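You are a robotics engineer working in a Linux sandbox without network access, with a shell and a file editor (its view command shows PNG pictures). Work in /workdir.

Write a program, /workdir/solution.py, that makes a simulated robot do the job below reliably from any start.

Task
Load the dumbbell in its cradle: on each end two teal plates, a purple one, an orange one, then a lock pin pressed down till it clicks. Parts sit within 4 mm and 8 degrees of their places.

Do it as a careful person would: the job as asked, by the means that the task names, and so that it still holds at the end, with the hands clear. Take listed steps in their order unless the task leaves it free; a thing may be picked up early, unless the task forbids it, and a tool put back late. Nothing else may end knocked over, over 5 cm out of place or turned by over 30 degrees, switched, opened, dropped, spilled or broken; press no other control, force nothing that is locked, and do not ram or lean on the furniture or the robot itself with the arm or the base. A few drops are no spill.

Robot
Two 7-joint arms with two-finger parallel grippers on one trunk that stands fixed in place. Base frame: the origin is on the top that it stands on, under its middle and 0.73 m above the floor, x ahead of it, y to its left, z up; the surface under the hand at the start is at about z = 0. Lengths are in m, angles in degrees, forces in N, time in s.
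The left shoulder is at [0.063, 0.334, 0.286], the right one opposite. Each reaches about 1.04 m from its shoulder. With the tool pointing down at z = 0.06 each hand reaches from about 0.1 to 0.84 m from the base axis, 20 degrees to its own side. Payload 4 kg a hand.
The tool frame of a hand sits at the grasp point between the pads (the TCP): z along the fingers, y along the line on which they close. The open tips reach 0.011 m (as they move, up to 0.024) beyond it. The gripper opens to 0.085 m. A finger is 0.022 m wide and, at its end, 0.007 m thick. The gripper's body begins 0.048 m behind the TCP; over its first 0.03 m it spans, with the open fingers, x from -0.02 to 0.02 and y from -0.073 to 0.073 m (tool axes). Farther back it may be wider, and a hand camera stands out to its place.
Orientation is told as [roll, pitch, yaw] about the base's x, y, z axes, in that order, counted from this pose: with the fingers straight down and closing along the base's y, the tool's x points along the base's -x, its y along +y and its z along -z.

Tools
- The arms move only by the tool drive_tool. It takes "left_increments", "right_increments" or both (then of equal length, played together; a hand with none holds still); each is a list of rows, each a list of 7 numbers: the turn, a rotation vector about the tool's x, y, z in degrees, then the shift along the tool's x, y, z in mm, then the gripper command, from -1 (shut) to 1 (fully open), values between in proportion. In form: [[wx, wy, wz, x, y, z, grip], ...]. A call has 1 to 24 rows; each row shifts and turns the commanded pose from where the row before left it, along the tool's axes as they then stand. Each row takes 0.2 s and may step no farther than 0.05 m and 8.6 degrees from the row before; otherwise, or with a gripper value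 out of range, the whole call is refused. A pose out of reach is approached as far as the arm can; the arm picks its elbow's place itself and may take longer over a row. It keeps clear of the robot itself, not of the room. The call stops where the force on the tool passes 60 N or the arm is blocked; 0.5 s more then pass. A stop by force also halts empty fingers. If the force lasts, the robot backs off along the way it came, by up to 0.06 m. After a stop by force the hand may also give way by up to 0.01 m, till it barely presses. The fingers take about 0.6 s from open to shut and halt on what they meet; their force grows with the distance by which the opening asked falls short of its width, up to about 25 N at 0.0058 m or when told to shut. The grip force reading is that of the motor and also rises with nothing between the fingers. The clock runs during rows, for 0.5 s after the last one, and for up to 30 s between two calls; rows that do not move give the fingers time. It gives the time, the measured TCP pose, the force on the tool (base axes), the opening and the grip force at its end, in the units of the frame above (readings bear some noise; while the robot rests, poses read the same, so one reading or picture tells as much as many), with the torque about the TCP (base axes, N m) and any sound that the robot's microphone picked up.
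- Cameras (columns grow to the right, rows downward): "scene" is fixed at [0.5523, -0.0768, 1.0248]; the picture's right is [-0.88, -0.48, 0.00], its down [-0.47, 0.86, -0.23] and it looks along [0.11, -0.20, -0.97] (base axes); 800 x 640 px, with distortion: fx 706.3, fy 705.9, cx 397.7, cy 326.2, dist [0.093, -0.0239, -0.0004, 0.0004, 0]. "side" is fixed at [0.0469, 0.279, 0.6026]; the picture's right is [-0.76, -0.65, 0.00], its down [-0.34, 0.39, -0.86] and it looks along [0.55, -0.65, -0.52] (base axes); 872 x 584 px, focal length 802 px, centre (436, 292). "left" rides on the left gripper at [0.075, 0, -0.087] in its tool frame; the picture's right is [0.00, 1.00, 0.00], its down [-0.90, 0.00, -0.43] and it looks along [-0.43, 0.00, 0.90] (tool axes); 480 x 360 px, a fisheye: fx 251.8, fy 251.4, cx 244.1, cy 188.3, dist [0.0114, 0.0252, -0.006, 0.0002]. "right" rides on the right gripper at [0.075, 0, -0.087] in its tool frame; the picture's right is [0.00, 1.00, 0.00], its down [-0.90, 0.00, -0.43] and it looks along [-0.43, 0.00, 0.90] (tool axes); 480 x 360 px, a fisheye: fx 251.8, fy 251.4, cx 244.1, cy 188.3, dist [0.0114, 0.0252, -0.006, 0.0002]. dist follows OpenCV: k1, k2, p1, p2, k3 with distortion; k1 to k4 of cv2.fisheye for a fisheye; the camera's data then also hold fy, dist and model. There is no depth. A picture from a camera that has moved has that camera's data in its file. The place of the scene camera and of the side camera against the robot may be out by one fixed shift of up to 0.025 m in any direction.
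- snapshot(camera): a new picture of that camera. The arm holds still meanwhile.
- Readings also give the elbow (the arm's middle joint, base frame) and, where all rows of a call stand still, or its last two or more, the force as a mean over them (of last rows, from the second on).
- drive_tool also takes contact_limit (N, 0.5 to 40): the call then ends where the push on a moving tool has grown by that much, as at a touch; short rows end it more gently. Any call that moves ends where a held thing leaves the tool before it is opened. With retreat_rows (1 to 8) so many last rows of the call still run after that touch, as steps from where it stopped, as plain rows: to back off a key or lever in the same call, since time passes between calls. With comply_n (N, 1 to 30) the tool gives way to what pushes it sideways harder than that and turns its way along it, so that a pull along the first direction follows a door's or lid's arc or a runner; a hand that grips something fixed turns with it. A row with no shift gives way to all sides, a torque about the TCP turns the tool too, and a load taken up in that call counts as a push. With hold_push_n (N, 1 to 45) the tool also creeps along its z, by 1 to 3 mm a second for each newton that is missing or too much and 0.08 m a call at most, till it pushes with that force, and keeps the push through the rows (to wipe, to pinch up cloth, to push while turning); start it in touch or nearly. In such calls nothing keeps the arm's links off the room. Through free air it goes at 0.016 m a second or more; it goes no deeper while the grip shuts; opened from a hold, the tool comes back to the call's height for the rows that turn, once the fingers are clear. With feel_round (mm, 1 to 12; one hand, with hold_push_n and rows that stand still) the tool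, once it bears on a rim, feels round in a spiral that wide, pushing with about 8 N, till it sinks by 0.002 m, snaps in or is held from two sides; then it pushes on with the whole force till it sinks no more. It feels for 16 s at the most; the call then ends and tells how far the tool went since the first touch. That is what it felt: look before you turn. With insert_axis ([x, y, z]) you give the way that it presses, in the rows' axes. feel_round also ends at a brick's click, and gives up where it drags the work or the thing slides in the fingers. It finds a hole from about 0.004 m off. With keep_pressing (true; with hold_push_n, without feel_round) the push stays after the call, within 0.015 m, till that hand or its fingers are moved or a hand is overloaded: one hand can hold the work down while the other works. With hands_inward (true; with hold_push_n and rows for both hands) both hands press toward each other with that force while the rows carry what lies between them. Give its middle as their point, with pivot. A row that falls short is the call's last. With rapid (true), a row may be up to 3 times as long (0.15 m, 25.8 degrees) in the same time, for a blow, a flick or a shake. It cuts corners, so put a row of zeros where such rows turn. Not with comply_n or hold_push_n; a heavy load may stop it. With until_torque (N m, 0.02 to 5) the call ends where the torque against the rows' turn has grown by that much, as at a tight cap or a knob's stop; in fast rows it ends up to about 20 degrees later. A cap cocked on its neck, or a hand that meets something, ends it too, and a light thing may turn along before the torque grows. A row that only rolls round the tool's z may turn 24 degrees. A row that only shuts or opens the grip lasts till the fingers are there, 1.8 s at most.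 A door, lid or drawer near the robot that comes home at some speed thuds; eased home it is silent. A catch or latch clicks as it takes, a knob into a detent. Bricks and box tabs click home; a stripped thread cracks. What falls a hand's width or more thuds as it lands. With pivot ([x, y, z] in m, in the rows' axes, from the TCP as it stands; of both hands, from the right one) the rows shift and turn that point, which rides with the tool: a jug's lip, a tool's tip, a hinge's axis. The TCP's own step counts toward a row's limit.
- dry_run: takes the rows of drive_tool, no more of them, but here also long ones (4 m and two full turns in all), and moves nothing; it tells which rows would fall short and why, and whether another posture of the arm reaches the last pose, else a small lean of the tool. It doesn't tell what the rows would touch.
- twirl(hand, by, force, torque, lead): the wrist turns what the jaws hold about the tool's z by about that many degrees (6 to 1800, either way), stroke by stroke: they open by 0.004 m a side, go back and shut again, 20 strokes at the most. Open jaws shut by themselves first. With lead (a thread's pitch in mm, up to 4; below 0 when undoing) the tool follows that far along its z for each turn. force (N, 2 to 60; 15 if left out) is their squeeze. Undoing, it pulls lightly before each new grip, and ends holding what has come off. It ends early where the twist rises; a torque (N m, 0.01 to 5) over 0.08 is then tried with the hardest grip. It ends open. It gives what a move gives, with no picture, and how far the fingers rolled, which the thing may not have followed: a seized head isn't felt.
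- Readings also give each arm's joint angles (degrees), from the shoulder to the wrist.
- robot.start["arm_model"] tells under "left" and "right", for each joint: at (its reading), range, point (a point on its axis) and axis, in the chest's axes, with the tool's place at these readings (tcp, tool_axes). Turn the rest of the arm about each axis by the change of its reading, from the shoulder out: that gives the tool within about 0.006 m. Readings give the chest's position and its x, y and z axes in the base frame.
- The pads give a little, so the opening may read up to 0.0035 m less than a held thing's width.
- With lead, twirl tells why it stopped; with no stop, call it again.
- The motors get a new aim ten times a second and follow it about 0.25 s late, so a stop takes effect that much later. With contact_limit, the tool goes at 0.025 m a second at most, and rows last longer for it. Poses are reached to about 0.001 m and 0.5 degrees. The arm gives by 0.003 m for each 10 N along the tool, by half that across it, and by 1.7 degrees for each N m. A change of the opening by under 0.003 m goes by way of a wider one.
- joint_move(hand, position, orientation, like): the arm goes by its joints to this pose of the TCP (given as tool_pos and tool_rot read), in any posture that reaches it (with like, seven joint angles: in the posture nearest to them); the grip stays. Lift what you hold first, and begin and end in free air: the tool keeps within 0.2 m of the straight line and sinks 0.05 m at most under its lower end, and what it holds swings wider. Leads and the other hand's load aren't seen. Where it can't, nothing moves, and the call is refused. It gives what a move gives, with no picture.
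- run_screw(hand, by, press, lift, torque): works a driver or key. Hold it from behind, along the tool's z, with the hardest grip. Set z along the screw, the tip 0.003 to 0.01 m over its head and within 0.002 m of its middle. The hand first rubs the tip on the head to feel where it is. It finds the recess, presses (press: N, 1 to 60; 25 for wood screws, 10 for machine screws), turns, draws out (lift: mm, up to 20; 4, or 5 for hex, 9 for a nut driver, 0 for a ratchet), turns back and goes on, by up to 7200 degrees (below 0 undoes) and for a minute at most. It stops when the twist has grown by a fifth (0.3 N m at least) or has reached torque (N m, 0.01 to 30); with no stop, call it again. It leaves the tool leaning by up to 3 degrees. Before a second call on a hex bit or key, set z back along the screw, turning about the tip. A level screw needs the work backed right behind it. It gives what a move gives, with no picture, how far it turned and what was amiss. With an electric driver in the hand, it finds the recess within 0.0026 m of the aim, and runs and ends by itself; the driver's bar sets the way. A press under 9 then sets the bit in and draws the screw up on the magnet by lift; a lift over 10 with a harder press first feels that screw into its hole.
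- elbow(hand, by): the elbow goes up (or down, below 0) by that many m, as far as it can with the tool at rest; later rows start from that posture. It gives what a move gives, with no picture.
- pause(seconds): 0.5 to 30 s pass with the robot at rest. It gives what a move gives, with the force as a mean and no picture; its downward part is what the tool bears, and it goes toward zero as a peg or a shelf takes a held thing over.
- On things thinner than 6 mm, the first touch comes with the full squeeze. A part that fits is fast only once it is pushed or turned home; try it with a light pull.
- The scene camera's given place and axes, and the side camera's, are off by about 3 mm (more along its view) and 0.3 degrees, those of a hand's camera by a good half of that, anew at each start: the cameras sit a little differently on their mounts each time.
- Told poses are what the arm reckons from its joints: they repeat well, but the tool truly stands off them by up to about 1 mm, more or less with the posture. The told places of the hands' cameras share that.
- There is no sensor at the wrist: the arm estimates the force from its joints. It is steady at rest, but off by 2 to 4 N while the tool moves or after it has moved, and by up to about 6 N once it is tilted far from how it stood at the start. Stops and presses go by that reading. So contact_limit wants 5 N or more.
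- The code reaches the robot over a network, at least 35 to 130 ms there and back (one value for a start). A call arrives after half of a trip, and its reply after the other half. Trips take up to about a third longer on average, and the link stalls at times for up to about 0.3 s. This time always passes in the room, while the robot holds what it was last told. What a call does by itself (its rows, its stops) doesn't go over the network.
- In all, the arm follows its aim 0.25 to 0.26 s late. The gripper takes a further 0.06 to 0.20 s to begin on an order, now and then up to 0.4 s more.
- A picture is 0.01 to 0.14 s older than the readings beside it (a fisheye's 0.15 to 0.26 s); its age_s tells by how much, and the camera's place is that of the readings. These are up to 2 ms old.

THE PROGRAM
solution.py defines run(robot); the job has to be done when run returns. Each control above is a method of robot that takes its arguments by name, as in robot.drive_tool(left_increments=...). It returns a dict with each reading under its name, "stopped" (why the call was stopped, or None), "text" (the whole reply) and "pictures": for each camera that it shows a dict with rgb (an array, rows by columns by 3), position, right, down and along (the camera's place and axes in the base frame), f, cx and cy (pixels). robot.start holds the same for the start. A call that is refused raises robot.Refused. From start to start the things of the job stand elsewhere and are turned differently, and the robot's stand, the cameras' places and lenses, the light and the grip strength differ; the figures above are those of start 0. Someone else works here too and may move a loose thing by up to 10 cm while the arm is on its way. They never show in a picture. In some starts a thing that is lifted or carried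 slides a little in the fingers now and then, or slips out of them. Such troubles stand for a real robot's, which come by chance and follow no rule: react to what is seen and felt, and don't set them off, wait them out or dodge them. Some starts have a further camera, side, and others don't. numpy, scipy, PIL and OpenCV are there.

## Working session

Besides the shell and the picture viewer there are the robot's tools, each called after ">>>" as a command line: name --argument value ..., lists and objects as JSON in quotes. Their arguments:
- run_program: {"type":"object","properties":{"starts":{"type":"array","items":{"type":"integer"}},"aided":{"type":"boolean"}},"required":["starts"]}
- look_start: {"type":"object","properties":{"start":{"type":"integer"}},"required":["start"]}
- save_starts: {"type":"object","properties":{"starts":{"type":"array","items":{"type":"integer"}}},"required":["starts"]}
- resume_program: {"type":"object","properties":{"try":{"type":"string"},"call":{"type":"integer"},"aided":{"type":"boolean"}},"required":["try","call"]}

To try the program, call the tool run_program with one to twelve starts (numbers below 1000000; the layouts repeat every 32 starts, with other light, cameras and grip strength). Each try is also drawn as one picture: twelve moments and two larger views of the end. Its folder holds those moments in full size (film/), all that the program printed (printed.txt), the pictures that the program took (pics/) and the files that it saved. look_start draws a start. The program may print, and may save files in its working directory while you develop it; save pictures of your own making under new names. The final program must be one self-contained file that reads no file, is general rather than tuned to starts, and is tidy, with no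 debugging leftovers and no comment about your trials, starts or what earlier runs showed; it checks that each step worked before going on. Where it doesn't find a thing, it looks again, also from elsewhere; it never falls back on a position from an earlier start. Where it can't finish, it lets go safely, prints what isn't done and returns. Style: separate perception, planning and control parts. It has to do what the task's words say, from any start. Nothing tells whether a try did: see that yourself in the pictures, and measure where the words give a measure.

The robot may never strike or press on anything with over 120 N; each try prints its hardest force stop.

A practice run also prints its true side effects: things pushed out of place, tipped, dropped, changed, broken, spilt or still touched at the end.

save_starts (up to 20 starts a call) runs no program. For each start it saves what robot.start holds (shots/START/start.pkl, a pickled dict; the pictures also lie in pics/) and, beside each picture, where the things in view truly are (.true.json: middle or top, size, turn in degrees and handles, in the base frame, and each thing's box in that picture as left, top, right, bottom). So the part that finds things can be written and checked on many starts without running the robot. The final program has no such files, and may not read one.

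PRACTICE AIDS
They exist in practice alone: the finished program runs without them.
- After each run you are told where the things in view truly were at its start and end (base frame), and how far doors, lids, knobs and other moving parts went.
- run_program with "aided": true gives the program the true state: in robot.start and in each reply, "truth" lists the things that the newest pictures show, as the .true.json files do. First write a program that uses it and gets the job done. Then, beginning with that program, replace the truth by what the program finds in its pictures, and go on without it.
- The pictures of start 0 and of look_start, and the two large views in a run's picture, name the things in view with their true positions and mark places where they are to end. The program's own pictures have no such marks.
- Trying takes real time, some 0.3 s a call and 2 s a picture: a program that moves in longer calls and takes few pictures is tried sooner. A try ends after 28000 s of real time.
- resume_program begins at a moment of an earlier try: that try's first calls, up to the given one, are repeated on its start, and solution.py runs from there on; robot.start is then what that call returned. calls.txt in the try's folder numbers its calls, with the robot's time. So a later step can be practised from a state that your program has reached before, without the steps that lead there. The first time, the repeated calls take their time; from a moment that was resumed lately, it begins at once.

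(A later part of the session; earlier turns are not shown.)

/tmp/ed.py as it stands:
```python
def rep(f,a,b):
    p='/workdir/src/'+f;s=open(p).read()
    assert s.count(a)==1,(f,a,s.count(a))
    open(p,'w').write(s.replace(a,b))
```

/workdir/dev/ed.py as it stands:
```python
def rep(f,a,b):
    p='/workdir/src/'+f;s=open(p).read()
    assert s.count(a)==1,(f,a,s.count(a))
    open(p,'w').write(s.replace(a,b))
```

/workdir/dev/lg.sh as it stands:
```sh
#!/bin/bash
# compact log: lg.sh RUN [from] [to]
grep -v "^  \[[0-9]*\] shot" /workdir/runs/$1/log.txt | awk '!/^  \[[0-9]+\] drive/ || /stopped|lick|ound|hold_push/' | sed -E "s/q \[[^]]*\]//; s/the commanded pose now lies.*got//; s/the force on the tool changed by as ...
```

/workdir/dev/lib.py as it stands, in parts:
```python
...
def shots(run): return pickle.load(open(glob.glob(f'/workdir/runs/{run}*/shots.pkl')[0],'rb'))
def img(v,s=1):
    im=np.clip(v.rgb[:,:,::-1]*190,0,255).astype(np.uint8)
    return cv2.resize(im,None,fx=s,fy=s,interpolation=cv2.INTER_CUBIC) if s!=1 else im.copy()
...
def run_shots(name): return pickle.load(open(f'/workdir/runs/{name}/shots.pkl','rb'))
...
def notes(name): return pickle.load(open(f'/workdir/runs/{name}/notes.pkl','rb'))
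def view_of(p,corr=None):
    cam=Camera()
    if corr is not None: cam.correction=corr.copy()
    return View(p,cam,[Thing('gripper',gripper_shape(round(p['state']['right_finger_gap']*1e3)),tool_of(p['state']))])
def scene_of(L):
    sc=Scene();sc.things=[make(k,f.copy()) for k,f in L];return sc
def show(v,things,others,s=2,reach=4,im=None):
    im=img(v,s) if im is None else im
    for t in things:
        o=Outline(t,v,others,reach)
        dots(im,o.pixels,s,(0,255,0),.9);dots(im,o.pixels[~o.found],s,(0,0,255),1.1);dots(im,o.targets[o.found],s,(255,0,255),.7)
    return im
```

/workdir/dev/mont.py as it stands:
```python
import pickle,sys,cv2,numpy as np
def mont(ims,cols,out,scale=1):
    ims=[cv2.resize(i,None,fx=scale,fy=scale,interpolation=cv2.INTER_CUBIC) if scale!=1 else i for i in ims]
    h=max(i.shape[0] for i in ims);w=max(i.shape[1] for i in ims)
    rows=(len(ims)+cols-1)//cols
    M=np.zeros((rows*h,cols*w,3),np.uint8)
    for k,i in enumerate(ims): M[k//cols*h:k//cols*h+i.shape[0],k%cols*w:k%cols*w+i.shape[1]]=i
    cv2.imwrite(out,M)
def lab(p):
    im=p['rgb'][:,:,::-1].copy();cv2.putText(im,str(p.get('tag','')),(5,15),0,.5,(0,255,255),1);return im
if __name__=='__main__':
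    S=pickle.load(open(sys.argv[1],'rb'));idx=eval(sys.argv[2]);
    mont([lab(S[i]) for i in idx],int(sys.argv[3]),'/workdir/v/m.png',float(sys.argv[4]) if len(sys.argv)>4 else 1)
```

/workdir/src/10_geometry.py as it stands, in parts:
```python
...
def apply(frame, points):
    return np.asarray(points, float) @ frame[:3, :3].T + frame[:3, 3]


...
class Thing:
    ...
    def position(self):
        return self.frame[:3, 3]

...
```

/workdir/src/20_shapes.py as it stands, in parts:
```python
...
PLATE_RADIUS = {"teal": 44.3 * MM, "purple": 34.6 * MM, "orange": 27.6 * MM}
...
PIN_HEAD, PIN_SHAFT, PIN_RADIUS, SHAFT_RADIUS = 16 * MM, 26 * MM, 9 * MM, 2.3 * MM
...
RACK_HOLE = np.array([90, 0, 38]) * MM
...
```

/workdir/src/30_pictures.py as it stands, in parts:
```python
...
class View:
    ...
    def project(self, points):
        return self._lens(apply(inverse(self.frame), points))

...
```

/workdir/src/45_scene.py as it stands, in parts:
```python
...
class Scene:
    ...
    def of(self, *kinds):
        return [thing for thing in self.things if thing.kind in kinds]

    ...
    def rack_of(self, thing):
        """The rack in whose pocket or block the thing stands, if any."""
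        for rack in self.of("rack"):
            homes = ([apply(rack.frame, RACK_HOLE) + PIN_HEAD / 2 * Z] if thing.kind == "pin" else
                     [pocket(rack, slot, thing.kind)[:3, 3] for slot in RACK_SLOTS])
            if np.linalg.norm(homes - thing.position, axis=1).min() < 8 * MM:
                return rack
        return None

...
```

>>> run_program --starts '[3,8,17,18,20,21,24,25,26,27,28,31]' --aided true

```text
start 3: the program ran to its end; ended at 77 s after 37 calls; force stops 0; side effects: db bar is still touched; picture: runs/015_start3/film.png
truly, at the start (base frame, m): dumbbell bar middle [0.547, -0.33, 0.02], turned -176.0 degrees; large weight plate middle [0.275, -0.265, 0.054], turned -94.0 degrees; large weight plate middle [0.365, -0.271, 0.054], turned -94.0 degrees; medium weight plate middle [0.32, -0.268, 0.044], turned -94.0 degrees; small weight plate middle [0.23, -0.262, 0.037], turned -94.0 degrees; large weight plate middle [0.695, -0.253, 0.054], turned -82.0 degrees; large weight plate middle [0.829, -0.234, 0.054], turned -82.0 degrees; medium weight plate middle [0.739, -0.246, 0.044], turned -82.0 degrees; small weight plate middle [0.784, -0.24, 0.037], turned -82.0 degrees; lock pin middle [0.476, -0.214, 0.021], turned -107.0 degrees; lock pin middle [0.705, -0.334, 0.021], turned 54.0 degrees; dumbbell leaflet middle [0.419, -0.63, 0.133], turned -175.0 degrees
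truly, at the end (base frame, m): dumbbell bar middle [0.547, -0.33, 0.02], turned -176.0 degrees; large weight plate middle [0.275, -0.265, 0.054], turned -94.0 degrees; large weight plate middle [0.365, -0.271, 0.054], turned -94.0 degrees; medium weight plate middle [0.32, -0.268, 0.044], turned -94.0 degrees; small weight plate middle [0.23, -0.262, 0.037], turned -94.0 degrees; large weight plate middle [0.695, -0.253, 0.054], turned -82.0 degrees; large weight plate middle [0.829, -0.234, 0.054], turned -82.0 degrees; medium weight plate middle [0.739, -0.246, 0.044], turned -82.0 degrees; small weight plate middle [0.784, -0.24, 0.037], turned -82.0 degrees; lock pin middle [0.476, -0.214, 0.021], turned -107.0 degrees; lock pin middle [0.705, -0.334, 0.021], turned 54.0 degrees; bar rest middle [0.537, -0.282, 0.019], turned -178.0 degrees; plate rack middle [0.739, -0.246, 0.019], turned -172.0 degrees; plate rack middle [0.32, -0.268, 0.019], turned 176.0 degrees; dumbbell leaflet middle [0.419, -0.63, 0.133], turned -175.0 degrees; bulging disc middle [0.905, -0.358, 0.005], turned 180.0 degrees
lution.py", line 2125, in _transfer
    rack, grip = self.scene.rack_of(thing), self.arm.aim
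                 ~~~~~~~~~~~~~~~~~~^^^^^^^
  File "solution.py", line 1107, in rack_of
    [pocket(rack, slot, thing.kind)[:3, 3] for slot in RACK_SLOTS])
     ~~~~~~^^^^^^^^^^^^^^^^^^^^^^^^
  File "solution.py", line 926, in pocket
    return rack.frame @ pose([slot * MM, 0, RACK_FLOOR + PLATE_RADIUS[colour]])
                                                         ~~~~~~~~~~~~^^^^^^^^
KeyError: 'bar'

real 157 s, cpu 17 s

start 8: the program ran to its end; ended at 76 s after 46 calls; force stops 0; side effects: db bar is still touched; picture: runs/015_start8/film.png
truly, at the start (base frame, m): dumbbell bar middle [0.64, -0.305, 0.032], turned 180.0 degrees; large weight plate middle [0.438, -0.193, 0.054], turned -90.0 degrees; large weight plate middle [0.528, -0.194, 0.054], turned -90.0 degrees; medium weight plate middle [0.483, -0.194, 0.044], turned -90.0 degrees; small weight plate middle [0.393, -0.193, 0.037], turned -90.0 degrees; large weight plate middle [0.718, -0.219, 0.054], turned -93.0 degrees; large weight plate middle [0.853, -0.227, 0.054], turned -93.0 degrees; medium weight plate middle [0.763, -0.222, 0.044], turned -93.0 degrees; small weight plate middle [0.808, -0.224, 0.037], turned -93.0 degrees; lock pin middle [0.531, -0.361, 0.021], turned -98.0 degrees; lock pin middle [0.64, -0.251, 0.021], turned -1.0 degrees; dumbbell leaflet middle [0.581, -0.619, 0.133], turned 163.0 degrees; plate rack middle [0.483, -0.193, 0.019], turned 180.0 degrees; bar rest middle [0.64, -0.305, 0.019], turned 180.0 degrees; plate rack middle [0.763, -0.222, 0.019], turned 177.0 degrees
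truly, at the end (base frame, m): dumbbell bar middle [0.64, -0.305, 0.032], turned 180.0 degrees; large weight plate middle [0.438, -0.193, 0.054], turned -90.0 degrees; large weight plate middle [0.528, -0.194, 0.054], turned -90.0 degrees; medium weight plate middle [0.483, -0.194, 0.044], turned -90.0 degrees; small weight plate middle [0.393, -0.193, 0.037], turned -90.0 degrees; large weight plate middle [0.718, -0.219, 0.054], turned -93.0 degrees; large weight plate middle [0.853, -0.227, 0.054], turned -93.0 degrees; medium weight plate middle [0.763, -0.222, 0.044], turned -93.0 degrees; small weight plate middle [0.808, -0.224, 0.037], turned -93.0 degrees; lock pin middle [0.573, -0.194, 0.033], turned -128.0 degrees; lock pin middle [0.64, -0.251, 0.021], turned -1.0 degrees; bar rest middle [0.64, -0.305, 0.019], turned 180.0 degrees; plate rack middle [0.763, -0.222, 0.019], turned 177.0 degrees; plate rack middle [0.483, -0.193, 0.019], turned 180.0 degrees; dumbbell leaflet middle [0.581, -0.619, 0.133], turned 163.0 degrees; small disc middle [1.005, -0.285, 0.004], turned 180.0 degrees
lution.py", line 2125, in _transfer
    rack, grip = self.scene.rack_of(thing), self.arm.aim
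                 ~~~~~~~~~~~~~~~~~~^^^^^^^
  File "solution.py", line 1107, in rack_of
    [pocket(rack, slot, thing.kind)[:3, 3] for slot in RACK_SLOTS])
     ~~~~~~^^^^^^^^^^^^^^^^^^^^^^^^
  File "solution.py", line 926, in pocket
    return rack.frame @ pose([slot * MM, 0, RACK_FLOOR + PLATE_RADIUS[colour]])
                                                         ~~~~~~~~~~~~^^^^^^^^
KeyError: 'bar'

real 156 s, cpu 13 s

start 17: the program ran to its end; ended at 106 s after 63 calls; force stops 0; side effects: db bar is still touched; picture: runs/015_start17/film.png
truly, at the start (base frame, m): dumbbell bar middle [0.545, -0.269, 0.025], turned -95.0 degrees; large weight plate middle [0.301, -0.233, 0.054], turned -94.0 degrees; large weight plate middle [0.391, -0.24, 0.054], turned -94.0 degrees; medium weight plate middle [0.346, -0.236, 0.044], turned -94.0 degrees; small weight plate middle [0.257, -0.229, 0.037], turned -94.0 degrees; large weight plate middle [0.707, -0.241, 0.054], turned -72.0 degrees; large weight plate middle [0.835, -0.199, 0.054], turned -72.0 degrees; medium weight plate middle [0.75, -0.227, 0.044], turned -72.0 degrees; small weight plate middle [0.792, -0.213, 0.037], turned -72.0 degrees; lock pin middle [0.392, -0.341, 0.021], turned -137.0 degrees; lock pin middle [0.621, -0.391, 0.021], turned -129.0 degrees; dumbbell leaflet middle [0.531, -0.644, 0.133], turned 179.0 degrees; bar rest middle [0.538, -0.305, 0.019], turned -179.0 degrees; plate rack middle [0.346, -0.236, 0.019], turned 176.0 degrees
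truly, at the end (base frame, m): dumbbell bar middle [0.546, -0.269, 0.025], turned -95.0 degrees; large weight plate middle [0.301, -0.233, 0.054], turned -94.0 degrees; large weight plate middle [0.391, -0.24, 0.054], turned -94.0 degrees; medium weight plate middle [0.346, -0.236, 0.044], turned -94.0 degrees; small weight plate middle [0.257, -0.229, 0.037], turned -94.0 degrees; large weight plate middle [0.707, -0.241, 0.054], turned -72.0 degrees; large weight plate middle [0.835, -0.199, 0.054], turned -72.0 degrees; medium weight plate middle [0.75, -0.227, 0.044], turned -72.0 degrees; small weight plate middle [0.792, -0.213, 0.037], turned -72.0 degrees; lock pin middle [0.437, -0.243, 0.033], turned -142.0 degrees; lock pin middle [0.738, -0.387, 0.009], turned -178.0 degrees; bar rest middle [0.538, -0.305, 0.019], turned -179.0 degrees; plate rack middle [0.346, -0.236, 0.019], turned 176.0 degrees; plate rack middle [0.75, -0.227, 0.019], turned -162.0 degrees; large disc middle [0.905, -0.215, 0.005], turned 180.0 degrees; small disc middle [0.905, -0.285, 0.004], turned -180.0 degrees
lution.py", line 2125, in _transfer
    rack, grip = self.scene.rack_of(thing), self.arm.aim
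                 ~~~~~~~~~~~~~~~~~~^^^^^^^
  File "solution.py", line 1107, in rack_of
    [pocket(rack, slot, thing.kind)[:3, 3] for slot in RACK_SLOTS])
     ~~~~~~^^^^^^^^^^^^^^^^^^^^^^^^
  File "solution.py", line 926, in pocket
    return rack.frame @ pose([slot * MM, 0, RACK_FLOOR + PLATE_RADIUS[colour]])
                                                         ~~~~~~~~~~~~^^^^^^^^
KeyError: 'bar'

real 228 s, cpu 16 s

start 18: the program ran to its end; ended at 60 s after 31 calls; force stops 0; side effects: db bar is still touched; picture: runs/015_start18/film.png
truly, at the start (base frame, m): dumbbell bar middle [0.531, -0.395, 0.029], turned -83.0 degrees; large weight plate middle [0.28, -0.277, 0.054], turned -75.0 degrees; large weight plate middle [0.367, -0.253, 0.054], turned -75.0 degrees; medium weight plate middle [0.323, -0.265, 0.044], turned -75.0 degrees; small weight plate middle [0.236, -0.289, 0.037], turned -75.0 degrees; large weight plate middle [0.682, -0.227, 0.054], turned -92.0 degrees; large weight plate middle [0.817, -0.232, 0.054], turned -92.0 degrees; medium weight plate middle [0.727, -0.228, 0.044], turned -92.0 degrees; small weight plate middle [0.772, -0.23, 0.037], turned -92.0 degrees; lock pin middle [0.458, -0.272, 0.021], turned -136.0 degrees; lock pin middle [0.71, -0.361, 0.021], turned 82.0 degrees; dumbbell leaflet middle [0.432, -0.688, 0.133], turned 180.0 degrees; bar rest middle [0.54, -0.305, 0.019], turned 180.0 degrees; plate rack middle [0.727, -0.228, 0.019], turned 178.0 degrees; plate rack middle [0.323, -0.265, 0.019], turned -165.0 degrees
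truly, at the end (base frame, m): dumbbell bar middle [0.531, -0.395, 0.029], turned -83.0 degrees; large weight plate middle [0.28, -0.277, 0.054], turned -75.0 degrees; large weight plate middle [0.367, -0.253, 0.054], turned -75.0 degrees; medium weight plate middle [0.323, -0.265, 0.044], turned -75.0 degrees; small weight plate middle [0.236, -0.289, 0.037], turned -75.0 degrees; large weight plate middle [0.682, -0.227, 0.054], turned -92.0 degrees; large weight plate middle [0.817, -0.232, 0.054], turned -92.0 degrees; medium weight plate middle [0.727, -0.228, 0.044], turned -92.0 degrees; small weight plate middle [0.772, -0.23, 0.037], turned -92.0 degrees; lock pin middle [0.458, -0.272, 0.021], turned -136.0 degrees; lock pin middle [0.71, -0.361, 0.021], turned 82.0 degrees; bar rest middle [0.54, -0.305, 0.019], turned 180.0 degrees; plate rack middle [0.323, -0.265, 0.019], turned -165.0 degrees; plate rack middle [0.727, -0.228, 0.019], turned 178.0 degrees; dumbbell leaflet middle [0.432, -0.688, 0.133], turned 180.0 degrees; bulging disc middle [0.905, -0.358, 0.005], turned -180.0 degrees
lution.py", line 2125, in _transfer
    rack, grip = self.scene.rack_of(thing), self.arm.aim
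                 ~~~~~~~~~~~~~~~~~~^^^^^^^
  File "solution.py", line 1107, in rack_of
    [pocket(rack, slot, thing.kind)[:3, 3] for slot in RACK_SLOTS])
     ~~~~~~^^^^^^^^^^^^^^^^^^^^^^^^
  File "solution.py", line 926, in pocket
    return rack.frame @ pose([slot * MM, 0, RACK_FLOOR + PLATE_RADIUS[colour]])
                                                         ~~~~~~~~~~~~^^^^^^^^
KeyError: 'bar'

real 120 s, cpu 14 s

start 20: the program ran to its end; ended at 177 s after 109 calls; force stops 0; side effects: db bar is still touched; picture: runs/015_start20/film.png
truly, at the start (base frame, m): dumbbell bar middle [0.504, -0.386, 0.032], turned -180.0 degrees; large weight plate middle [0.282, -0.297, 0.054], turned -86.0 degrees; large weight plate middle [0.372, -0.291, 0.054], turned -86.0 degrees; medium weight plate middle [0.327, -0.294, 0.044], turned -86.0 degrees; small weight plate middle [0.237, -0.3, 0.037], turned -86.0 degrees; large weight plate middle [0.67, -0.313, 0.054], turned -88.0 degrees; large weight plate middle [0.805, -0.309, 0.054], turned -88.0 degrees; medium weight plate middle [0.715, -0.312, 0.044], turned -88.0 degrees; small weight plate middle [0.76, -0.311, 0.037], turned -88.0 degrees; lock pin middle [0.453, -0.478, 0.021], turned -137.0 degrees; lock pin middle [0.721, -0.431, 0.021], turned -28.0 degrees; bar rest middle [0.504, -0.386, 0.019], turned -180.0 degrees; plate rack middle [0.327, -0.294, 0.019], turned -176.0 degrees; dumbbell leaflet middle [0.471, -0.751, 0.133], turned 163.0 degrees
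truly, at the end (base frame, m): dumbbell bar middle [0.504, -0.386, 0.032], turned -180.0 degrees; large weight plate middle [0.282, -0.297, 0.054], turned -86.0 degrees; large weight plate middle [0.372, -0.291, 0.054], turned -86.0 degrees; medium weight plate middle [0.327, -0.294, 0.044], turned -86.0 degrees; small weight plate middle [0.237, -0.3, 0.037], turned -86.0 degrees; large weight plate middle [0.67, -0.313, 0.054], turned -88.0 degrees; large weight plate middle [0.805, -0.309, 0.054], turned -88.0 degrees; medium weight plate middle [0.715, -0.312, 0.044], turned -88.0 degrees; small weight plate middle [0.76, -0.311, 0.037], turned -88.0 degrees; lock pin middle [0.425, -0.35, 0.009], turned 6.0 degrees; lock pin middle [0.721, -0.431, 0.021], turned -28.0 degrees; bar rest middle [0.504, -0.386, 0.019], turned -180.0 degrees; plate rack middle [0.327, -0.294, 0.019], turned -176.0 degrees; plate rack middle [0.715, -0.312, 0.019], turned -178.0 degrees; dumbbell leaflet middle [0.471, -0.751, 0.133], turned 163.0 degrees; small disc middle [0.905, -0.385, 0.004], turned 180.0 degrees
Setback: the pin would not go into its place.
Setback: the pin is not in the fingers as it should be.
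lution.py", line 2125, in _transfer
    rack, grip = self.scene.rack_of(thing), self.arm.aim
                 ~~~~~~~~~~~~~~~~~~^^^^^^^
  File "solution.py", line 1107, in rack_of
    [pocket(rack, slot, thing.kind)[:3, 3] for slot in RACK_SLOTS])
     ~~~~~~^^^^^^^^^^^^^^^^^^^^^^^^
  File "solution.py", line 926, in pocket
    return rack.frame @ pose([slot * MM, 0, RACK_FLOOR + PLATE_RADIUS[colour]])
                                                         ~~~~~~~~~~~~^^^^^^^^
KeyError: 'bar'

real 365 s, cpu 22 s

start 21: the program ran to its end; ended at 82 s after 45 calls; force stops 0; side effects: db bar is still touched; picture: runs/015_start21/film.png
truly, at the start (base frame, m): dumbbell bar middle [0.513, -0.371, 0.032], turned -179.0 degrees; large weight plate middle [0.315, -0.27, 0.054], turned -92.0 degrees; large weight plate middle [0.405, -0.274, 0.054], turned -92.0 degrees; medium weight plate middle [0.36, -0.272, 0.044], turned -92.0 degrees; small weight plate middle [0.27, -0.269, 0.037], turned -92.0 degrees; large weight plate middle [0.682, -0.261, 0.054], turned -93.0 degrees; large weight plate middle [0.817, -0.268, 0.054], turned -93.0 degrees; medium weight plate middle [0.727, -0.264, 0.044], turned -93.0 degrees; small weight plate middle [0.772, -0.266, 0.037], turned -93.0 degrees; lock pin middle [0.436, -0.234, 0.021], turned 13.0 degrees; lock pin middle [0.678, -0.413, 0.021], turned -71.0 degrees; dumbbell leaflet middle [0.428, -0.686, 0.133], turned -178.0 degrees; bar rest middle [0.513, -0.371, 0.019], turned -179.0 degrees; plate rack middle [0.36, -0.272, 0.019], turned 178.0 degrees
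truly, at the end (base frame, m): dumbbell bar middle [0.513, -0.371, 0.032], turned -179.0 degrees; large weight plate middle [0.315, -0.27, 0.054], turned -92.0 degrees; large weight plate middle [0.405, -0.274, 0.054], turned -92.0 degrees; medium weight plate middle [0.36, -0.272, 0.044], turned -92.0 degrees; small weight plate middle [0.27, -0.269, 0.037], turned -92.0 degrees; large weight plate middle [0.682, -0.261, 0.054], turned -93.0 degrees; large weight plate middle [0.817, -0.268, 0.054], turned -93.0 degrees; medium weight plate middle [0.727, -0.264, 0.044], turned -93.0 degrees; small weight plate middle [0.772, -0.266, 0.037], turned -93.0 degrees; lock pin middle [0.436, -0.234, 0.021], turned 13.0 degrees; lock pin middle [0.45, -0.275, 0.033], turned -89.0 degrees; bar rest middle [0.513, -0.371, 0.019], turned -179.0 degrees; plate rack middle [0.36, -0.272, 0.019], turned 178.0 degrees; plate rack middle [0.727, -0.264, 0.019], turned 177.0 degrees; dumbbell leaflet middle [0.428, -0.686, 0.133], turned -178.0 degrees; bulging disc middle [0.905, -0.408, 0.005], turned 180.0 degrees
lution.py", line 2125, in _transfer
    rack, grip = self.scene.rack_of(thing), self.arm.aim
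                 ~~~~~~~~~~~~~~~~~~^^^^^^^
  File "solution.py", line 1107, in rack_of
    [pocket(rack, slot, thing.kind)[:3, 3] for slot in RACK_SLOTS])
     ~~~~~~^^^^^^^^^^^^^^^^^^^^^^^^
  File "solution.py", line 926, in pocket
    return rack.frame @ pose([slot * MM, 0, RACK_FLOOR + PLATE_RADIUS[colour]])
                                                         ~~~~~~~~~~~~^^^^^^^^
KeyError: 'bar'

real 180 s, cpu 15 s

start 24: the program ran to its end; ended at 92 s after 54 calls; force stops 0; side effects: db bar is still touched; picture: runs/015_start24/film.png
truly, at the start (base frame, m): dumbbell bar middle [0.521, -0.3, 0.032], turned -177.0 degrees; large weight plate middle [0.266, -0.227, 0.054], turned -90.0 degrees; large weight plate middle [0.356, -0.228, 0.054], turned -90.0 degrees; medium weight plate middle [0.311, -0.228, 0.044], turned -90.0 degrees; small weight plate middle [0.221, -0.227, 0.037], turned -90.0 degrees; large weight plate middle [0.688, -0.197, 0.054], turned -86.0 degrees; large weight plate middle [0.823, -0.189, 0.054], turned -86.0 degrees; medium weight plate middle [0.733, -0.194, 0.044], turned -86.0 degrees; small weight plate middle [0.778, -0.192, 0.037], turned -86.0 degrees; lock pin middle [0.369, -0.152, 0.021], turned 100.0 degrees; lock pin middle [0.627, -0.354, 0.021], turned 88.0 degrees; dumbbell leaflet middle [0.42, -0.648, 0.133], turned -174.0 degrees; bar rest middle [0.521, -0.3, 0.019], turned -177.0 degrees; plate rack middle [0.311, -0.228, 0.019], turned 180.0 degrees
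truly, at the end (base frame, m): dumbbell bar middle [0.521, -0.3, 0.032], turned -177.0 degrees; large weight plate middle [0.266, -0.227, 0.054], turned -90.0 degrees; large weight plate middle [0.356, -0.228, 0.054], turned -90.0 degrees; medium weight plate middle [0.311, -0.228, 0.044], turned -90.0 degrees; small weight plate middle [0.221, -0.227, 0.037], turned -90.0 degrees; large weight plate middle [0.688, -0.197, 0.054], turned -86.0 degrees; large weight plate middle [0.823, -0.189, 0.054], turned -86.0 degrees; medium weight plate middle [0.733, -0.194, 0.044], turned -86.0 degrees; small weight plate middle [0.778, -0.192, 0.037], turned -86.0 degrees; lock pin middle [0.369, -0.152, 0.021], turned 100.0 degrees; lock pin middle [0.401, -0.228, 0.033], turned 56.0 degrees; bar rest middle [0.521, -0.3, 0.019], turned -177.0 degrees; plate rack middle [0.311, -0.228, 0.019], turned 180.0 degrees; plate rack middle [0.733, -0.194, 0.019], turned -176.0 degrees; dumbbell leaflet middle [0.42, -0.648, 0.133], turned -174.0 degrees; small disc middle [0.905, -0.285, 0.004], turned 180.0 degrees
lution.py", line 2125, in _transfer
    rack, grip = self.scene.rack_of(thing), self.arm.aim
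                 ~~~~~~~~~~~~~~~~~~^^^^^^^
  File "solution.py", line 1107, in rack_of
    [pocket(rack, slot, thing.kind)[:3, 3] for slot in RACK_SLOTS])
     ~~~~~~^^^^^^^^^^^^^^^^^^^^^^^^
  File "solution.py", line 926, in pocket
    return rack.frame @ pose([slot * MM, 0, RACK_FLOOR + PLATE_RADIUS[colour]])
                                                         ~~~~~~~~~~~~^^^^^^^^
KeyError: 'bar'

real 183 s, cpu 14 s

start 25: the program ran to its end; ended at 101 s after 53 calls; force stops 0; side effects: db bar is still touched; picture: runs/015_start25/film.png
truly, at the start (base frame, m): dumbbell bar middle [0.553, -0.309, 0.032], turned -179.0 degrees; large weight plate middle [0.298, -0.226, 0.054], turned -81.0 degrees; large weight plate middle [0.387, -0.213, 0.054], turned -81.0 degrees; medium weight plate middle [0.342, -0.219, 0.044], turned -81.0 degrees; small weight plate middle [0.253, -0.233, 0.037], turned -81.0 degrees; large weight plate middle [0.708, -0.2, 0.054], turned -90.0 degrees; large weight plate middle [0.843, -0.199, 0.054], turned -90.0 degrees; medium weight plate middle [0.753, -0.2, 0.044], turned -90.0 degrees; small weight plate middle [0.798, -0.199, 0.037], turned -90.0 degrees; lock pin middle [0.443, -0.373, 0.021], turned 30.0 degrees; lock pin middle [0.624, -0.179, 0.021], turned -90.0 degrees; dumbbell leaflet middle [0.441, -0.636, 0.133], turned 170.0 degrees; bar rest middle [0.553, -0.309, 0.019], turned -179.0 degrees; plate rack middle [0.342, -0.219, 0.019], turned -171.0 degrees
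truly, at the end (base frame, m): dumbbell bar middle [0.553, -0.309, 0.032], turned -179.0 degrees; large weight plate middle [0.298, -0.226, 0.054], turned -81.0 degrees; large weight plate middle [0.387, -0.213, 0.054], turned -81.0 degrees; medium weight plate middle [0.342, -0.219, 0.044], turned -81.0 degrees; small weight plate middle [0.253, -0.233, 0.037], turned -81.0 degrees; large weight plate middle [0.708, -0.2, 0.054], turned -90.0 degrees; large weight plate middle [0.843, -0.199, 0.054], turned -90.0 degrees; medium weight plate middle [0.753, -0.2, 0.044], turned -90.0 degrees; small weight plate middle [0.798, -0.199, 0.037], turned -90.0 degrees; lock pin middle [0.328, -0.372, 0.009], turned 91.0 degrees; lock pin middle [0.624, -0.179, 0.021], turned -90.0 degrees; bar rest middle [0.553, -0.309, 0.019], turned -179.0 degrees; plate rack middle [0.342, -0.219, 0.019], turned -171.0 degrees; plate rack middle [0.753, -0.2, 0.019], turned -180.0 degrees; dumbbell leaflet middle [0.441, -0.636, 0.133], turned 170.0 degrees; small disc middle [0.905, -0.285, 0.004], turned -180.0 degrees
lution.py", line 2125, in _transfer
    rack, grip = self.scene.rack_of(thing), self.arm.aim
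                 ~~~~~~~~~~~~~~~~~~^^^^^^^
  File "solution.py", line 1107, in rack_of
    [pocket(rack, slot, thing.kind)[:3, 3] for slot in RACK_SLOTS])
     ~~~~~~^^^^^^^^^^^^^^^^^^^^^^^^
  File "solution.py", line 926, in pocket
    return rack.frame @ pose([slot * MM, 0, RACK_FLOOR + PLATE_RADIUS[colour]])
                                                         ~~~~~~~~~~~~^^^^^^^^
KeyError: 'bar'

real 190 s, cpu 15 s

start 26: the program ran to its end; ended at 56 s after 29 calls; force stops 0; side effects: db bar is still touched; picture: runs/015_start26/film.png
truly, at the start (base frame, m): dumbbell bar middle [0.533, -0.318, 0.032], turned 177.0 degrees; large weight plate middle [0.274, -0.206, 0.054], turned -102.0 degrees; large weight plate middle [0.362, -0.225, 0.054], turned -102.0 degrees; medium weight plate middle [0.318, -0.215, 0.044], turned -102.0 degrees; small weight plate middle [0.23, -0.196, 0.037], turned -102.0 degrees; large weight plate middle [0.608, -0.203, 0.054], turned -98.0 degrees; large weight plate middle [0.742, -0.222, 0.054], turned -98.0 degrees; medium weight plate middle [0.653, -0.209, 0.044], turned -98.0 degrees; small weight plate middle [0.697, -0.216, 0.037], turned -98.0 degrees; lock pin middle [0.48, -0.223, 0.021], turned 157.0 degrees; lock pin middle [0.731, -0.322, 0.021], turned -150.0 degrees; dumbbell leaflet middle [0.52, -0.709, 0.133], turned -177.0 degrees; plate rack middle [0.318, -0.215, 0.019], turned 168.0 degrees; bar rest middle [0.533, -0.318, 0.019], turned 177.0 degrees; plate rack middle [0.653, -0.209, 0.019], turned 172.0 degrees
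truly, at the end (base frame, m): dumbbell bar middle [0.533, -0.318, 0.032], turned 177.0 degrees; large weight plate middle [0.274, -0.206, 0.054], turned -102.0 degrees; large weight plate middle [0.362, -0.225, 0.054], turned -102.0 degrees; medium weight plate middle [0.318, -0.215, 0.044], turned -102.0 degrees; small weight plate middle [0.23, -0.196, 0.037], turned -102.0 degrees; large weight plate middle [0.608, -0.203, 0.054], turned -98.0 degrees; large weight plate middle [0.742, -0.222, 0.054], turned -98.0 degrees; medium weight plate middle [0.653, -0.209, 0.044], turned -98.0 degrees; small weight plate middle [0.697, -0.216, 0.037], turned -98.0 degrees; lock pin middle [0.48, -0.223, 0.021], turned 157.0 degrees; lock pin middle [0.731, -0.322, 0.021], turned -150.0 degrees; bar rest middle [0.533, -0.317, 0.019], turned 177.0 degrees; plate rack middle [0.653, -0.209, 0.019], turned 172.0 degrees; plate rack middle [0.318, -0.215, 0.019], turned 168.0 degrees; small disc middle [0.905, -0.285, 0.004], turned 180.0 degrees; bulging disc middle [0.905, -0.358, 0.005], turned 180.0 degrees
lution.py", line 2125, in _transfer
    rack, grip = self.scene.rack_of(thing), self.arm.aim
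                 ~~~~~~~~~~~~~~~~~~^^^^^^^
  File "solution.py", line 1107, in rack_of
    [pocket(rack, slot, thing.kind)[:3, 3] for slot in RACK_SLOTS])
     ~~~~~~^^^^^^^^^^^^^^^^^^^^^^^^
  File "solution.py", line 926, in pocket
    return rack.frame @ pose([slot * MM, 0, RACK_FLOOR + PLATE_RADIUS[colour]])
                                                         ~~~~~~~~~~~~^^^^^^^^
KeyError: 'bar'

real 124 s, cpu 14 s

start 27: the program ran to its end; ended at 85 s after 46 calls; force stops 0; side effects: db bar is still touched; picture: runs/015_start27/film.png
truly, at the start (base frame, m): dumbbell bar middle [0.508, -0.423, 0.032], turned 178.0 degrees; large weight plate middle [0.286, -0.326, 0.054], turned -91.0 degrees; large weight plate middle [0.376, -0.327, 0.054], turned -91.0 degrees; medium weight plate middle [0.331, -0.326, 0.044], turned -91.0 degrees; small weight plate middle [0.241, -0.325, 0.037], turned -91.0 degrees; large weight plate middle [0.624, -0.295, 0.054], turned -87.0 degrees; large weight plate middle [0.759, -0.287, 0.054], turned -87.0 degrees; medium weight plate middle [0.669, -0.292, 0.044], turned -87.0 degrees; small weight plate middle [0.714, -0.29, 0.037], turned -87.0 degrees; lock pin middle [0.443, -0.261, 0.021], turned 129.0 degrees; lock pin middle [0.682, -0.466, 0.021], turned 79.0 degrees; dumbbell leaflet middle [0.47, -0.729, 0.133], turned -170.0 degrees; bar rest middle [0.508, -0.423, 0.019], turned 178.0 degrees; plate rack middle [0.331, -0.326, 0.019], turned 179.0 degrees; plate rack middle [0.669, -0.292, 0.019], turned -177.0 degrees
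truly, at the end (base frame, m): dumbbell bar middle [0.508, -0.423, 0.032], turned 178.0 degrees; large weight plate middle [0.286, -0.326, 0.054], turned -91.0 degrees; large weight plate middle [0.376, -0.327, 0.054], turned -91.0 degrees; medium weight plate middle [0.331, -0.326, 0.044], turned -91.0 degrees; small weight plate middle [0.241, -0.325, 0.037], turned -91.0 degrees; large weight plate middle [0.624, -0.295, 0.054], turned -87.0 degrees; large weight plate middle [0.759, -0.287, 0.054], turned -87.0 degrees; medium weight plate middle [0.669, -0.292, 0.044], turned -87.0 degrees; small weight plate middle [0.714, -0.29, 0.037], turned -87.0 degrees; lock pin middle [0.443, -0.261, 0.021], turned 129.0 degrees; lock pin middle [0.421, -0.327, 0.033], turned 64.0 degrees; bar rest middle [0.508, -0.423, 0.019], turned 178.0 degrees; plate rack middle [0.331, -0.326, 0.019], turned 179.0 degrees; plate rack middle [0.669, -0.292, 0.019], turned -177.0 degrees; dumbbell leaflet middle [0.47, -0.729, 0.133], turned -170.0 degrees; bulging disc middle [0.905, -0.458, 0.005], turned 180.0 degrees
lution.py", line 2125, in _transfer
    rack, grip = self.scene.rack_of(thing), self.arm.aim
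                 ~~~~~~~~~~~~~~~~~~^^^^^^^
  File "solution.py", line 1107, in rack_of
    [pocket(rack, slot, thing.kind)[:3, 3] for slot in RACK_SLOTS])
     ~~~~~~^^^^^^^^^^^^^^^^^^^^^^^^
  File "solution.py", line 926, in pocket
    return rack.frame @ pose([slot * MM, 0, RACK_FLOOR + PLATE_RADIUS[colour]])
                                                         ~~~~~~~~~~~~^^^^^^^^
KeyError: 'bar'

real 179 s, cpu 16 s

start 28: the program ran to its end; ended at 57 s after 29 calls; force stops 0; side effects: db bar is still touched; picture: runs/015_start28/film.png
truly, at the start (base frame, m): dumbbell bar middle [0.613, -0.415, 0.032], turned 179.0 degrees; large weight plate middle [0.321, -0.336, 0.054], turned -84.0 degrees; large weight plate middle [0.411, -0.326, 0.054], turned -84.0 degrees; medium weight plate middle [0.366, -0.331, 0.044], turned -84.0 degrees; small weight plate middle [0.277, -0.341, 0.037], turned -84.0 degrees; large weight plate middle [0.731, -0.297, 0.054], turned -92.0 degrees; large weight plate middle [0.866, -0.302, 0.054], turned -92.0 degrees; medium weight plate middle [0.776, -0.299, 0.044], turned -92.0 degrees; small weight plate middle [0.821, -0.3, 0.037], turned -92.0 degrees; lock pin middle [0.483, -0.275, 0.021], turned -41.0 degrees; lock pin middle [0.686, -0.212, 0.021], turned 14.0 degrees; plate rack middle [0.366, -0.331, 0.019], turned -174.0 degrees; dumbbell leaflet middle [0.478, -0.688, 0.133], turned -164.0 degrees; bar rest middle [0.581, -0.365, 0.019], turned 179.0 degrees
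truly, at the end (base frame, m): dumbbell bar middle [0.613, -0.416, 0.032], turned 179.0 degrees; large weight plate middle [0.321, -0.336, 0.054], turned -84.0 degrees; large weight plate middle [0.411, -0.326, 0.054], turned -84.0 degrees; medium weight plate middle [0.366, -0.331, 0.044], turned -84.0 degrees; small weight plate middle [0.277, -0.341, 0.037], turned -84.0 degrees; large weight plate middle [0.731, -0.297, 0.054], turned -92.0 degrees; large weight plate middle [0.866, -0.302, 0.054], turned -92.0 degrees; medium weight plate middle [0.776, -0.299, 0.044], turned -92.0 degrees; small weight plate middle [0.821, -0.3, 0.037], turned -92.0 degrees; lock pin middle [0.483, -0.275, 0.021], turned -41.0 degrees; lock pin middle [0.686, -0.212, 0.021], turned 14.0 degrees; bar rest middle [0.581, -0.365, 0.019], turned 179.0 degrees; plate rack middle [0.776, -0.299, 0.019], turned 178.0 degrees; plate rack middle [0.366, -0.331, 0.019], turned -174.0 degrees; dumbbell leaflet middle [0.478, -0.688, 0.133], turned -164.0 degrees; bulging disc middle [0.955, -0.408, 0.005], turned 180.0 degrees
lution.py", line 2125, in _transfer
    rack, grip = self.scene.rack_of(thing), self.arm.aim
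                 ~~~~~~~~~~~~~~~~~~^^^^^^^
  File "solution.py", line 1107, in rack_of
    [pocket(rack, slot, thing.kind)[:3, 3] for slot in RACK_SLOTS])
     ~~~~~~^^^^^^^^^^^^^^^^^^^^^^^^
  File "solution.py", line 926, in pocket
    return rack.frame @ pose([slot * MM, 0, RACK_FLOOR + PLATE_RADIUS[colour]])
                                                         ~~~~~~~~~~~~^^^^^^^^
KeyError: 'bar'

real 121 s, cpu 14 s

start 31: the program ran to its end; ended at 72 s after 36 calls; force stops 0; side effects: db bar is still touched; picture: runs/015_start31/film.png
truly, at the start (base frame, m): dumbbell bar middle [0.64, -0.405, 0.032], turned 180.0 degrees; large weight plate middle [0.381, -0.332, 0.054], turned -92.0 degrees; large weight plate middle [0.471, -0.336, 0.054], turned -92.0 degrees; medium weight plate middle [0.426, -0.334, 0.044], turned -92.0 degrees; small weight plate middle [0.336, -0.331, 0.037], turned -92.0 degrees; large weight plate middle [0.699, -0.288, 0.054], turned -89.0 degrees; large weight plate middle [0.834, -0.287, 0.054], turned -89.0 degrees; medium weight plate middle [0.744, -0.288, 0.044], turned -89.0 degrees; small weight plate middle [0.789, -0.288, 0.037], turned -89.0 degrees; lock pin middle [0.523, -0.271, 0.021], turned 92.0 degrees; lock pin middle [0.748, -0.45, 0.009], turned -144.0 degrees; dumbbell leaflet middle [0.574, -0.745, 0.133], turned -162.0 degrees; plate rack middle [0.426, -0.334, 0.019], turned 178.0 degrees; bar rest middle [0.64, -0.405, 0.019], turned 180.0 degrees
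truly, at the end (base frame, m): dumbbell bar middle [0.64, -0.405, 0.032], turned -180.0 degrees; large weight plate middle [0.381, -0.332, 0.054], turned -92.0 degrees; large weight plate middle [0.471, -0.336, 0.054], turned -92.0 degrees; medium weight plate middle [0.426, -0.334, 0.044], turned -92.0 degrees; small weight plate middle [0.336, -0.331, 0.037], turned -92.0 degrees; large weight plate middle [0.699, -0.288, 0.054], turned -89.0 degrees; large weight plate middle [0.834, -0.287, 0.054], turned -89.0 degrees; medium weight plate middle [0.744, -0.288, 0.044], turned -89.0 degrees; small weight plate middle [0.789, -0.288, 0.037], turned -89.0 degrees; lock pin middle [0.523, -0.271, 0.021], turned 92.0 degrees; lock pin middle [0.748, -0.45, 0.009], turned -144.0 degrees; bar rest middle [0.64, -0.405, 0.019], turned -180.0 degrees; plate rack middle [0.744, -0.288, 0.019], turned -179.0 degrees; plate rack middle [0.426, -0.334, 0.019], turned 178.0 degrees; dumbbell leaflet middle [0.574, -0.745, 0.133], turned -162.0 degrees; small disc middle [1.005, -0.385, 0.004], turned 180.0 degrees
lution.py", line 2125, in _transfer
    rack, grip = self.scene.rack_of(thing), self.arm.aim
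                 ~~~~~~~~~~~~~~~~~~^^^^^^^
  File "solution.py", line 1107, in rack_of
    [pocket(rack, slot, thing.kind)[:3, 3] for slot in RACK_SLOTS])
     ~~~~~~^^^^^^^^^^^^^^^^^^^^^^^^
  File "solution.py", line 926, in pocket
    return rack.frame @ pose([slot * MM, 0, RACK_FLOOR + PLATE_RADIUS[colour]])
                                                         ~~~~~~~~~~~~^^^^^^^^
KeyError: 'bar'

real 149 s, cpu 15 s
```

```bash
cd /workdir; cat > /tmp/e3.py <<'EOF'
exec(open('/workdir/dev/ed.py').read())
rep('45_scene.py','''        for rack in self.of("rack"):
            homes = ([apply(rack.frame, RACK_HOLE) + PIN_HEAD / 2 * Z] if''','''        for rack in self.of("rack") if thing.kind in ("pin", *PLATE_RADIUS) else ():
            homes = ([apply(rack.frame, RACK_HOLE) + PIN_HEAD / 2 * Z] if''')
EOF
python3 /tmp/e3.py; W=170 dev/lg.sh 015_start20 | grep -v "^ c \(rack\|teal\|purple\|orange\|rest\)" | head -90
```

```text
  [2] elbow 0 {'hand': 'right','by': 0.2} t 6.0 [390.7,-431.8,337.3] [0.0,-0.2,0.0] F [0.2,1.4,-1.6] gap 85.3 0.0  
SURVEY missing [] cradle [541,-514,0]  | rack [328,-294,0]  | rack [717,-311,0]  | teal [672,-313,55]  | teal [283,-296,54]  | teal [373,-290,54]  | teal [807,-309,55]  |
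 c bar True a0.78/754 moved [-0.0,0.0,-0.0] 0.0deg err [1.4,0.3,-0.2] tilt 0
    examine_bar False roll 0 offset [-35.9,128.7,-27.2] err [1.4,0.3,-0.2] tilt 0
 c bar True a0.76/357 moved [-0.2,0.1,0.2] 0.1deg err [1.2,0.4,-0.0] tilt 0
    examine_bar True roll 0 offset [-36.2,128.8,-27.0] err [1.2,0.4,-0.0] tilt 0
STEP Transfer pin [445.9,-467.6,20.4] -> rack y136 l33|y274 l60 short 11 cost 4.8 cpu 15
 c pin True a0.99/45 moved [-0.1,-0.1,-0.0] 0.2deg err [1.6,0.7,-0.7] tilt 91
    feel short -0.2
 c pin True a0.96/41 moved [-0.5,-0.1,-0.9] 1.3deg err [0.4,-0.8,-2.9] tilt 91
 c pin True a0.45/42 moved [-0.0,-0.0,0.3] 0.9deg err [0.4,-1.7,-0.4] tilt 1
  [45] drive 8 {'contact_limit': 8} t 89.0 [415.7,-264.0,78.1] [-0.1,-59.0,-86.1] F [3.0,1.8,0.4] gap 17.6 20.2  stopped in row 6 : CONTACT;  
    feel short 14.3
 c pin True a0.57/37 moved [-0.1,-0.0,0.4] 0.7deg err [0.1,-1.4,-0.1] tilt 4
  [49] drive 8 {'contact_limit': 8} t 93.5 [417.5,-264.0,77.4] [-0.1,-60.4,-86.2] F [1.8,0.3,1.5] gap 17.6 20.7  stopped in row 6 : CONTACT;  
    feel short 13.3
 c pin True a0.56/41 moved [-0.1,-0.0,0.8] 3.0deg err [0.1,-2.2,0.5] tilt 2
  [53] drive 8 {'contact_limit': 8} t 98.1 [414.2,-265.0,78.8] [0.6,-56.7,-86.8] F [2.9,0.1,0.5] gap 17.6 21.4  stopped in row 6 : CONTACT;  
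    feel short 13.7
 c pin True a0.51/36 moved [-0.0,-0.0,0.4] 0.7deg err [0.4,-1.0,-0.7] tilt 7
  [57] drive 8 {'contact_limit': 8} t 102.7 [415.0,-263.3,77.5] [-0.3,-60.7,-86.1] F [2.5,-0.7,0.7] gap 17.6 20.5  stopped in row 6 : CONTACT;  
    feel short 13.4
 c pin True a0.52/38 moved [-0.2,-0.0,1.1] 2.2deg err [0.5,-2.2,0.4] tilt 4
  [61] drive 8 {'contact_limit': 8} t 107.2 [416.1,-266.0,78.5] [0.0,-57.6,-86.2] F [1.5,1.1,0.4] gap 17.6 20.9  stopped in row 6 : CONTACT;  
    feel short 13.9
 c pin True a0.53/36 moved [-0.1,-0.0,0.7] 0.4deg err [0.2,-2.1,-0.3] tilt 8
  [65] drive 8 {'contact_limit': 8} t 111.8 [419.4,-264.6,77.5] [0.6,-60.2,-86.8] F [1.6,1.1,0.7] gap 17.6 20.7  stopped in row 6 : CONTACT;  
    feel short 13.5
 c pin True a0.39/38 moved [-0.0,-0.0,0.7] 0.4deg err [0.7,-1.7,-0.4] tilt 7
  [69] drive 8 {'contact_limit': 8} t 116.4 [412.7,-264.2,77.5] [-0.2,-60.1,-86.0] F [1.0,0.3,1.2] gap 17.6 21.3  stopped in row 6 : CONTACT;  
    feel short 13.5
>> Setback: the pin would not go into its place.
 c pin True a0.41/41 moved [-0.0,-0.0,1.2] 0.3deg err [-0.1,-2.5,-0.4] tilt 8
  [76] drive 8 {'contact_limit': 8} t 124.1 [415.9,-264.2,77.4] [0.7,-59.9,-87.0] F [2.3,-0.6,1.5] gap 17.6 20.4  stopped in row 6 : CONTACT;  
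    feel short 13.9
 c pin False a0.33/38 moved [0.0,0.0,0.0] 0.0deg err [-0.1,-2.2,-0.8] tilt 9
>> Setback: the pin is not in the fingers as it should be.
  [79] drive 18 {'contact_limit': 10} t 127.1 [415.5,-265.0,76.7] [-0.1,-60.2,-86.4] F [0.6,-0.2,0.4] gap 17.6 20.8  stopped in row 4 : CONTACT;  
    feel short 76.7
 c bar True a0.81/607 moved [0.4,-0.3,0.0] 0.0deg err [1.6,0.1,-0.0] tilt 0
 c pin True a0.97/104 moved [0.1,0.1,-0.0] 0.1deg err [1.1,0.4,-0.0] tilt 0
 c pin False a0.02/110 moved [0.0,0.0,0.0] 0.0deg err [-8.1,61.8,57.2] tilt 91
SURVEY missing [] cradle [541,-514,0]  | rack [328,-293,0]  | rack [717,-311,0]  | teal [672,-313,55]  | teal [284,-297,54]  | teal [374,-291,55]  | teal [807,-309,55]  |
STEP Transfer bar [505.6,-385.9,32.0] -> cradle y180 l10|y180 l10 short 0 cost 0.0 cpu 22
 c bar True a0.73/211 moved [-0.5,-0.6,-0.0] 0.0deg err [1.0,-0.4,-0.1] tilt 0
    feel short -0.5
Traceback (most recent call last):
  File "solution.py",line 2353,in run
    try: _run(_Spy(robot))
         ~~~~^^^^^^^^^^^^^
  File "solution.py",line 2315,in run
    undone = Job(robot).run()
  File "solution.py",line 2307,in run
    while self.agenda.setbacks < MOST_SETBACKS and not self._succeeds(self._work):
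                                                       ~~~~~~~~~~~~~~^^^^^^^^^^^^
  File "solution.py",line 2297,in _succeeds
    action()
    ~~~~~~^^
  File "solution.py",line 2287,in _work
    self.worker.perform(step)
    ~~~~~~~~~~~~~~~~~~~^^^^^^
  File "<string>",line 5,in g
  File "solution.py",line 2044,in perform
    {Transfer: self._transfer,Haul: self._haul,Stroke: self._stroke}[type(step)](*step)
    ~~~~~~~~~~~~~~~~~~~~~~~~~~~~~~~~~~~~~~~~~~~~~~~~~~~~~~~~~~~~~~~~~~~~~~~~~~~~~~^^^^^^^
  File "solution.py",line 2125,in _transfer
    rack,grip = self.scene.rack_of(thing),self.arm.aim
                 ~~~~~~~~~~~~~~~~~~^^^^^^^
  File "solution.py",line 1107,in rack_of
    [pocket(rack,slot,thing.kind)[:3,3] for slot in RACK_SLOTS])
     ~~~~~~^^^^^^^^^^^^^^^^^^^^^^^^
  File "solution.py",line 926,in pocket
    return rack.frame @ pose([slot * MM,0,RACK_FLOOR + PLATE_RADIUS[colour]])
                                                         ~~~~~~~~~~~~^^^^^^^^
KeyError: 'bar'

>> real 365 s,cpu 22 s
```

```bash
cd /workdir; export OMP_NUM_THREADS=1 OPENBLAS_NUM_THREADS=1; cat dev/v6.py; grep -n "shot\|confirm" runs/015_start20/log.txt | sed -n 12,34p | cut -c1-150
```

```text
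# v6.py RUN shot:kinds ... : overlay of the scene as it stood at the first confirm after that shot
exec(open('/workdir/dev/lib.py').read())
run=sys.argv[1];S=run_shots(run);N=notes(run);ims=[]
for a in sys.argv[2:]:
    i,kinds=a.split(':');i=int(i)
    n=[n for n in N if n[0]=='confirm' and n[1]==i+1]
    n=n[0] if n else [n for n in N if n[1]<=i+1][-1]
    sc=scene_of(n[2]);v=view_of(S[i],n[3])
    im=show(v,[t for t in sc.things if t.kind in kinds.split(',')],sc.things);cv2.putText(im,a,(5,20),0,.6,(0,0,255),2);ims.append(im)
while len(ims)%2: ims.append(ims[0]*0)
cv2.imwrite('/workdir/v/a.png',np.vstack([np.hstack(ims[i:i+2]) for i in range(0,len(ims),2)]))
41:  [35] shot 9 right
42:    confirm pin True a0.99/45 moved [-0.1, -0.1, -0.0] 0.2deg err [1.6, 0.7, -0.7] tilt 91
47:  [39] shot 10 right
48:    confirm pin True a0.96/41 moved [-0.5, -0.1, -0.9] 1.3deg err [0.4, -0.8, -2.9] tilt 91
52:  [43] shot 11 right
53:    confirm pin True a0.45/42 moved [-0.0, -0.0, 0.3] 0.9deg err [0.4, -1.7, -0.4] tilt 1
54:    confirm rack True a0.87/209 moved [-1.2, 0.1, -0.0] 0.2deg err [-0.1, 0.6, -0.0] tilt 0
59:  [47] shot 12 right
60:    confirm pin True a0.57/37 moved [-0.1, -0.0, 0.4] 0.7deg err [0.1, -1.4, -0.1] tilt 4
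61:    confirm rack True a0.88/214 moved [0.3, 0.1, -0.0] 0.1deg err [0.2, 0.7, -0.0] tilt 0
66:  [51] shot 13 right
67:    confirm pin True a0.56/41 moved [-0.1, -0.0, 0.8] 3.0deg err [0.1, -2.2, 0.5] tilt 2
68:    confirm rack True a0.90/217 moved [0.1, -0.1, -0.0] 0.1deg err [0.2, 0.6, -0.0] tilt 0
73:  [55] shot 14 right
74:    confirm pin True a0.51/36 moved [-0.0, -0.0, 0.4] 0.7deg err [0.4, -1.0, -0.7] tilt 7
75:    confirm rack True a0.84/210 moved [-0.1, 0.1, -0.0] 0.0deg err [0.2, 0.7, -0.0] tilt 0
80:  [59] shot 15 right
81:    confirm pin True a0.52/38 moved [-0.2, -0.0, 1.1] 2.2deg err [0.5, -2.2, 0.4] tilt 4
82:    confirm rack True a0.88/220 moved [-0.1, -0.1, -0.0] 0.0deg err [0.1, 0.6, -0.0] tilt 0
87:  [63] shot 16 right
88:    confirm pin True a0.53/36 moved [-0.1, -0.0, 0.7] 0.4deg err [0.2, -2.1, -0.3] tilt 8
89:    confirm rack True a0.87/212 moved [0.1, -0.1, -0.0] 0.1deg err [0.2, 0.5, -0.0] tilt 0
94:  [67] shot 17 right
```

```bash
cd /workdir; export OMP_NUM_THREADS=1 OPENBLAS_NUM_THREADS=1; cat > dev/v10.py <<'EOF'
# v10.py RUN shots... : zoomed crops round the held/confirmed thing, raw | overlay (state AFTER the first confirm of that shot)
exec(open('/workdir/dev/lib.py').read())
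run=sys.argv[1];S=run_shots(run);N=notes(run);ims=[];H=int(os.environ.get('H',70));s=int(os.environ.get('S',3))
for a in sys.argv[2:]:
    i=int(a);k=[j for j,n in enumerate(N) if n[0]=='confirm' and n[1]==i+1][0]
    n=N[k];idx=n[4];sc=scene_of(N[min(k+1,len(N)-1)][2] if len(N[min(k+1,len(N)-1)][2])==len(n[2]) else n[2]);v=view_of(S[i],n[3]);t=sc.things[idx]
    c=v.project(t.position[None])[0];x0,y0=int(np.clip(c[0]-H,0,480-2*H))*s,int(np.clip(c[1]-H,0,360-2*H))*s
    raw=(255*(img(v,s)/255.)**.7).astype(np.uint8);ov=show(v,[t],sc.things,s,im=raw.copy())
    im=np.vstack([x[y0:y0+2*H*s,x0:x0+2*H*s] for x in (raw,ov)]).copy();cv2.putText(im,a,(5,20),0,.6,(0,0,255),2);ims.append(im)
cv2.imwrite('/workdir/v/a.png',np.hstack(ims))
EOF
python3 dev/v10.py 015_start20 10 11 13
```

```text
(no output)
```

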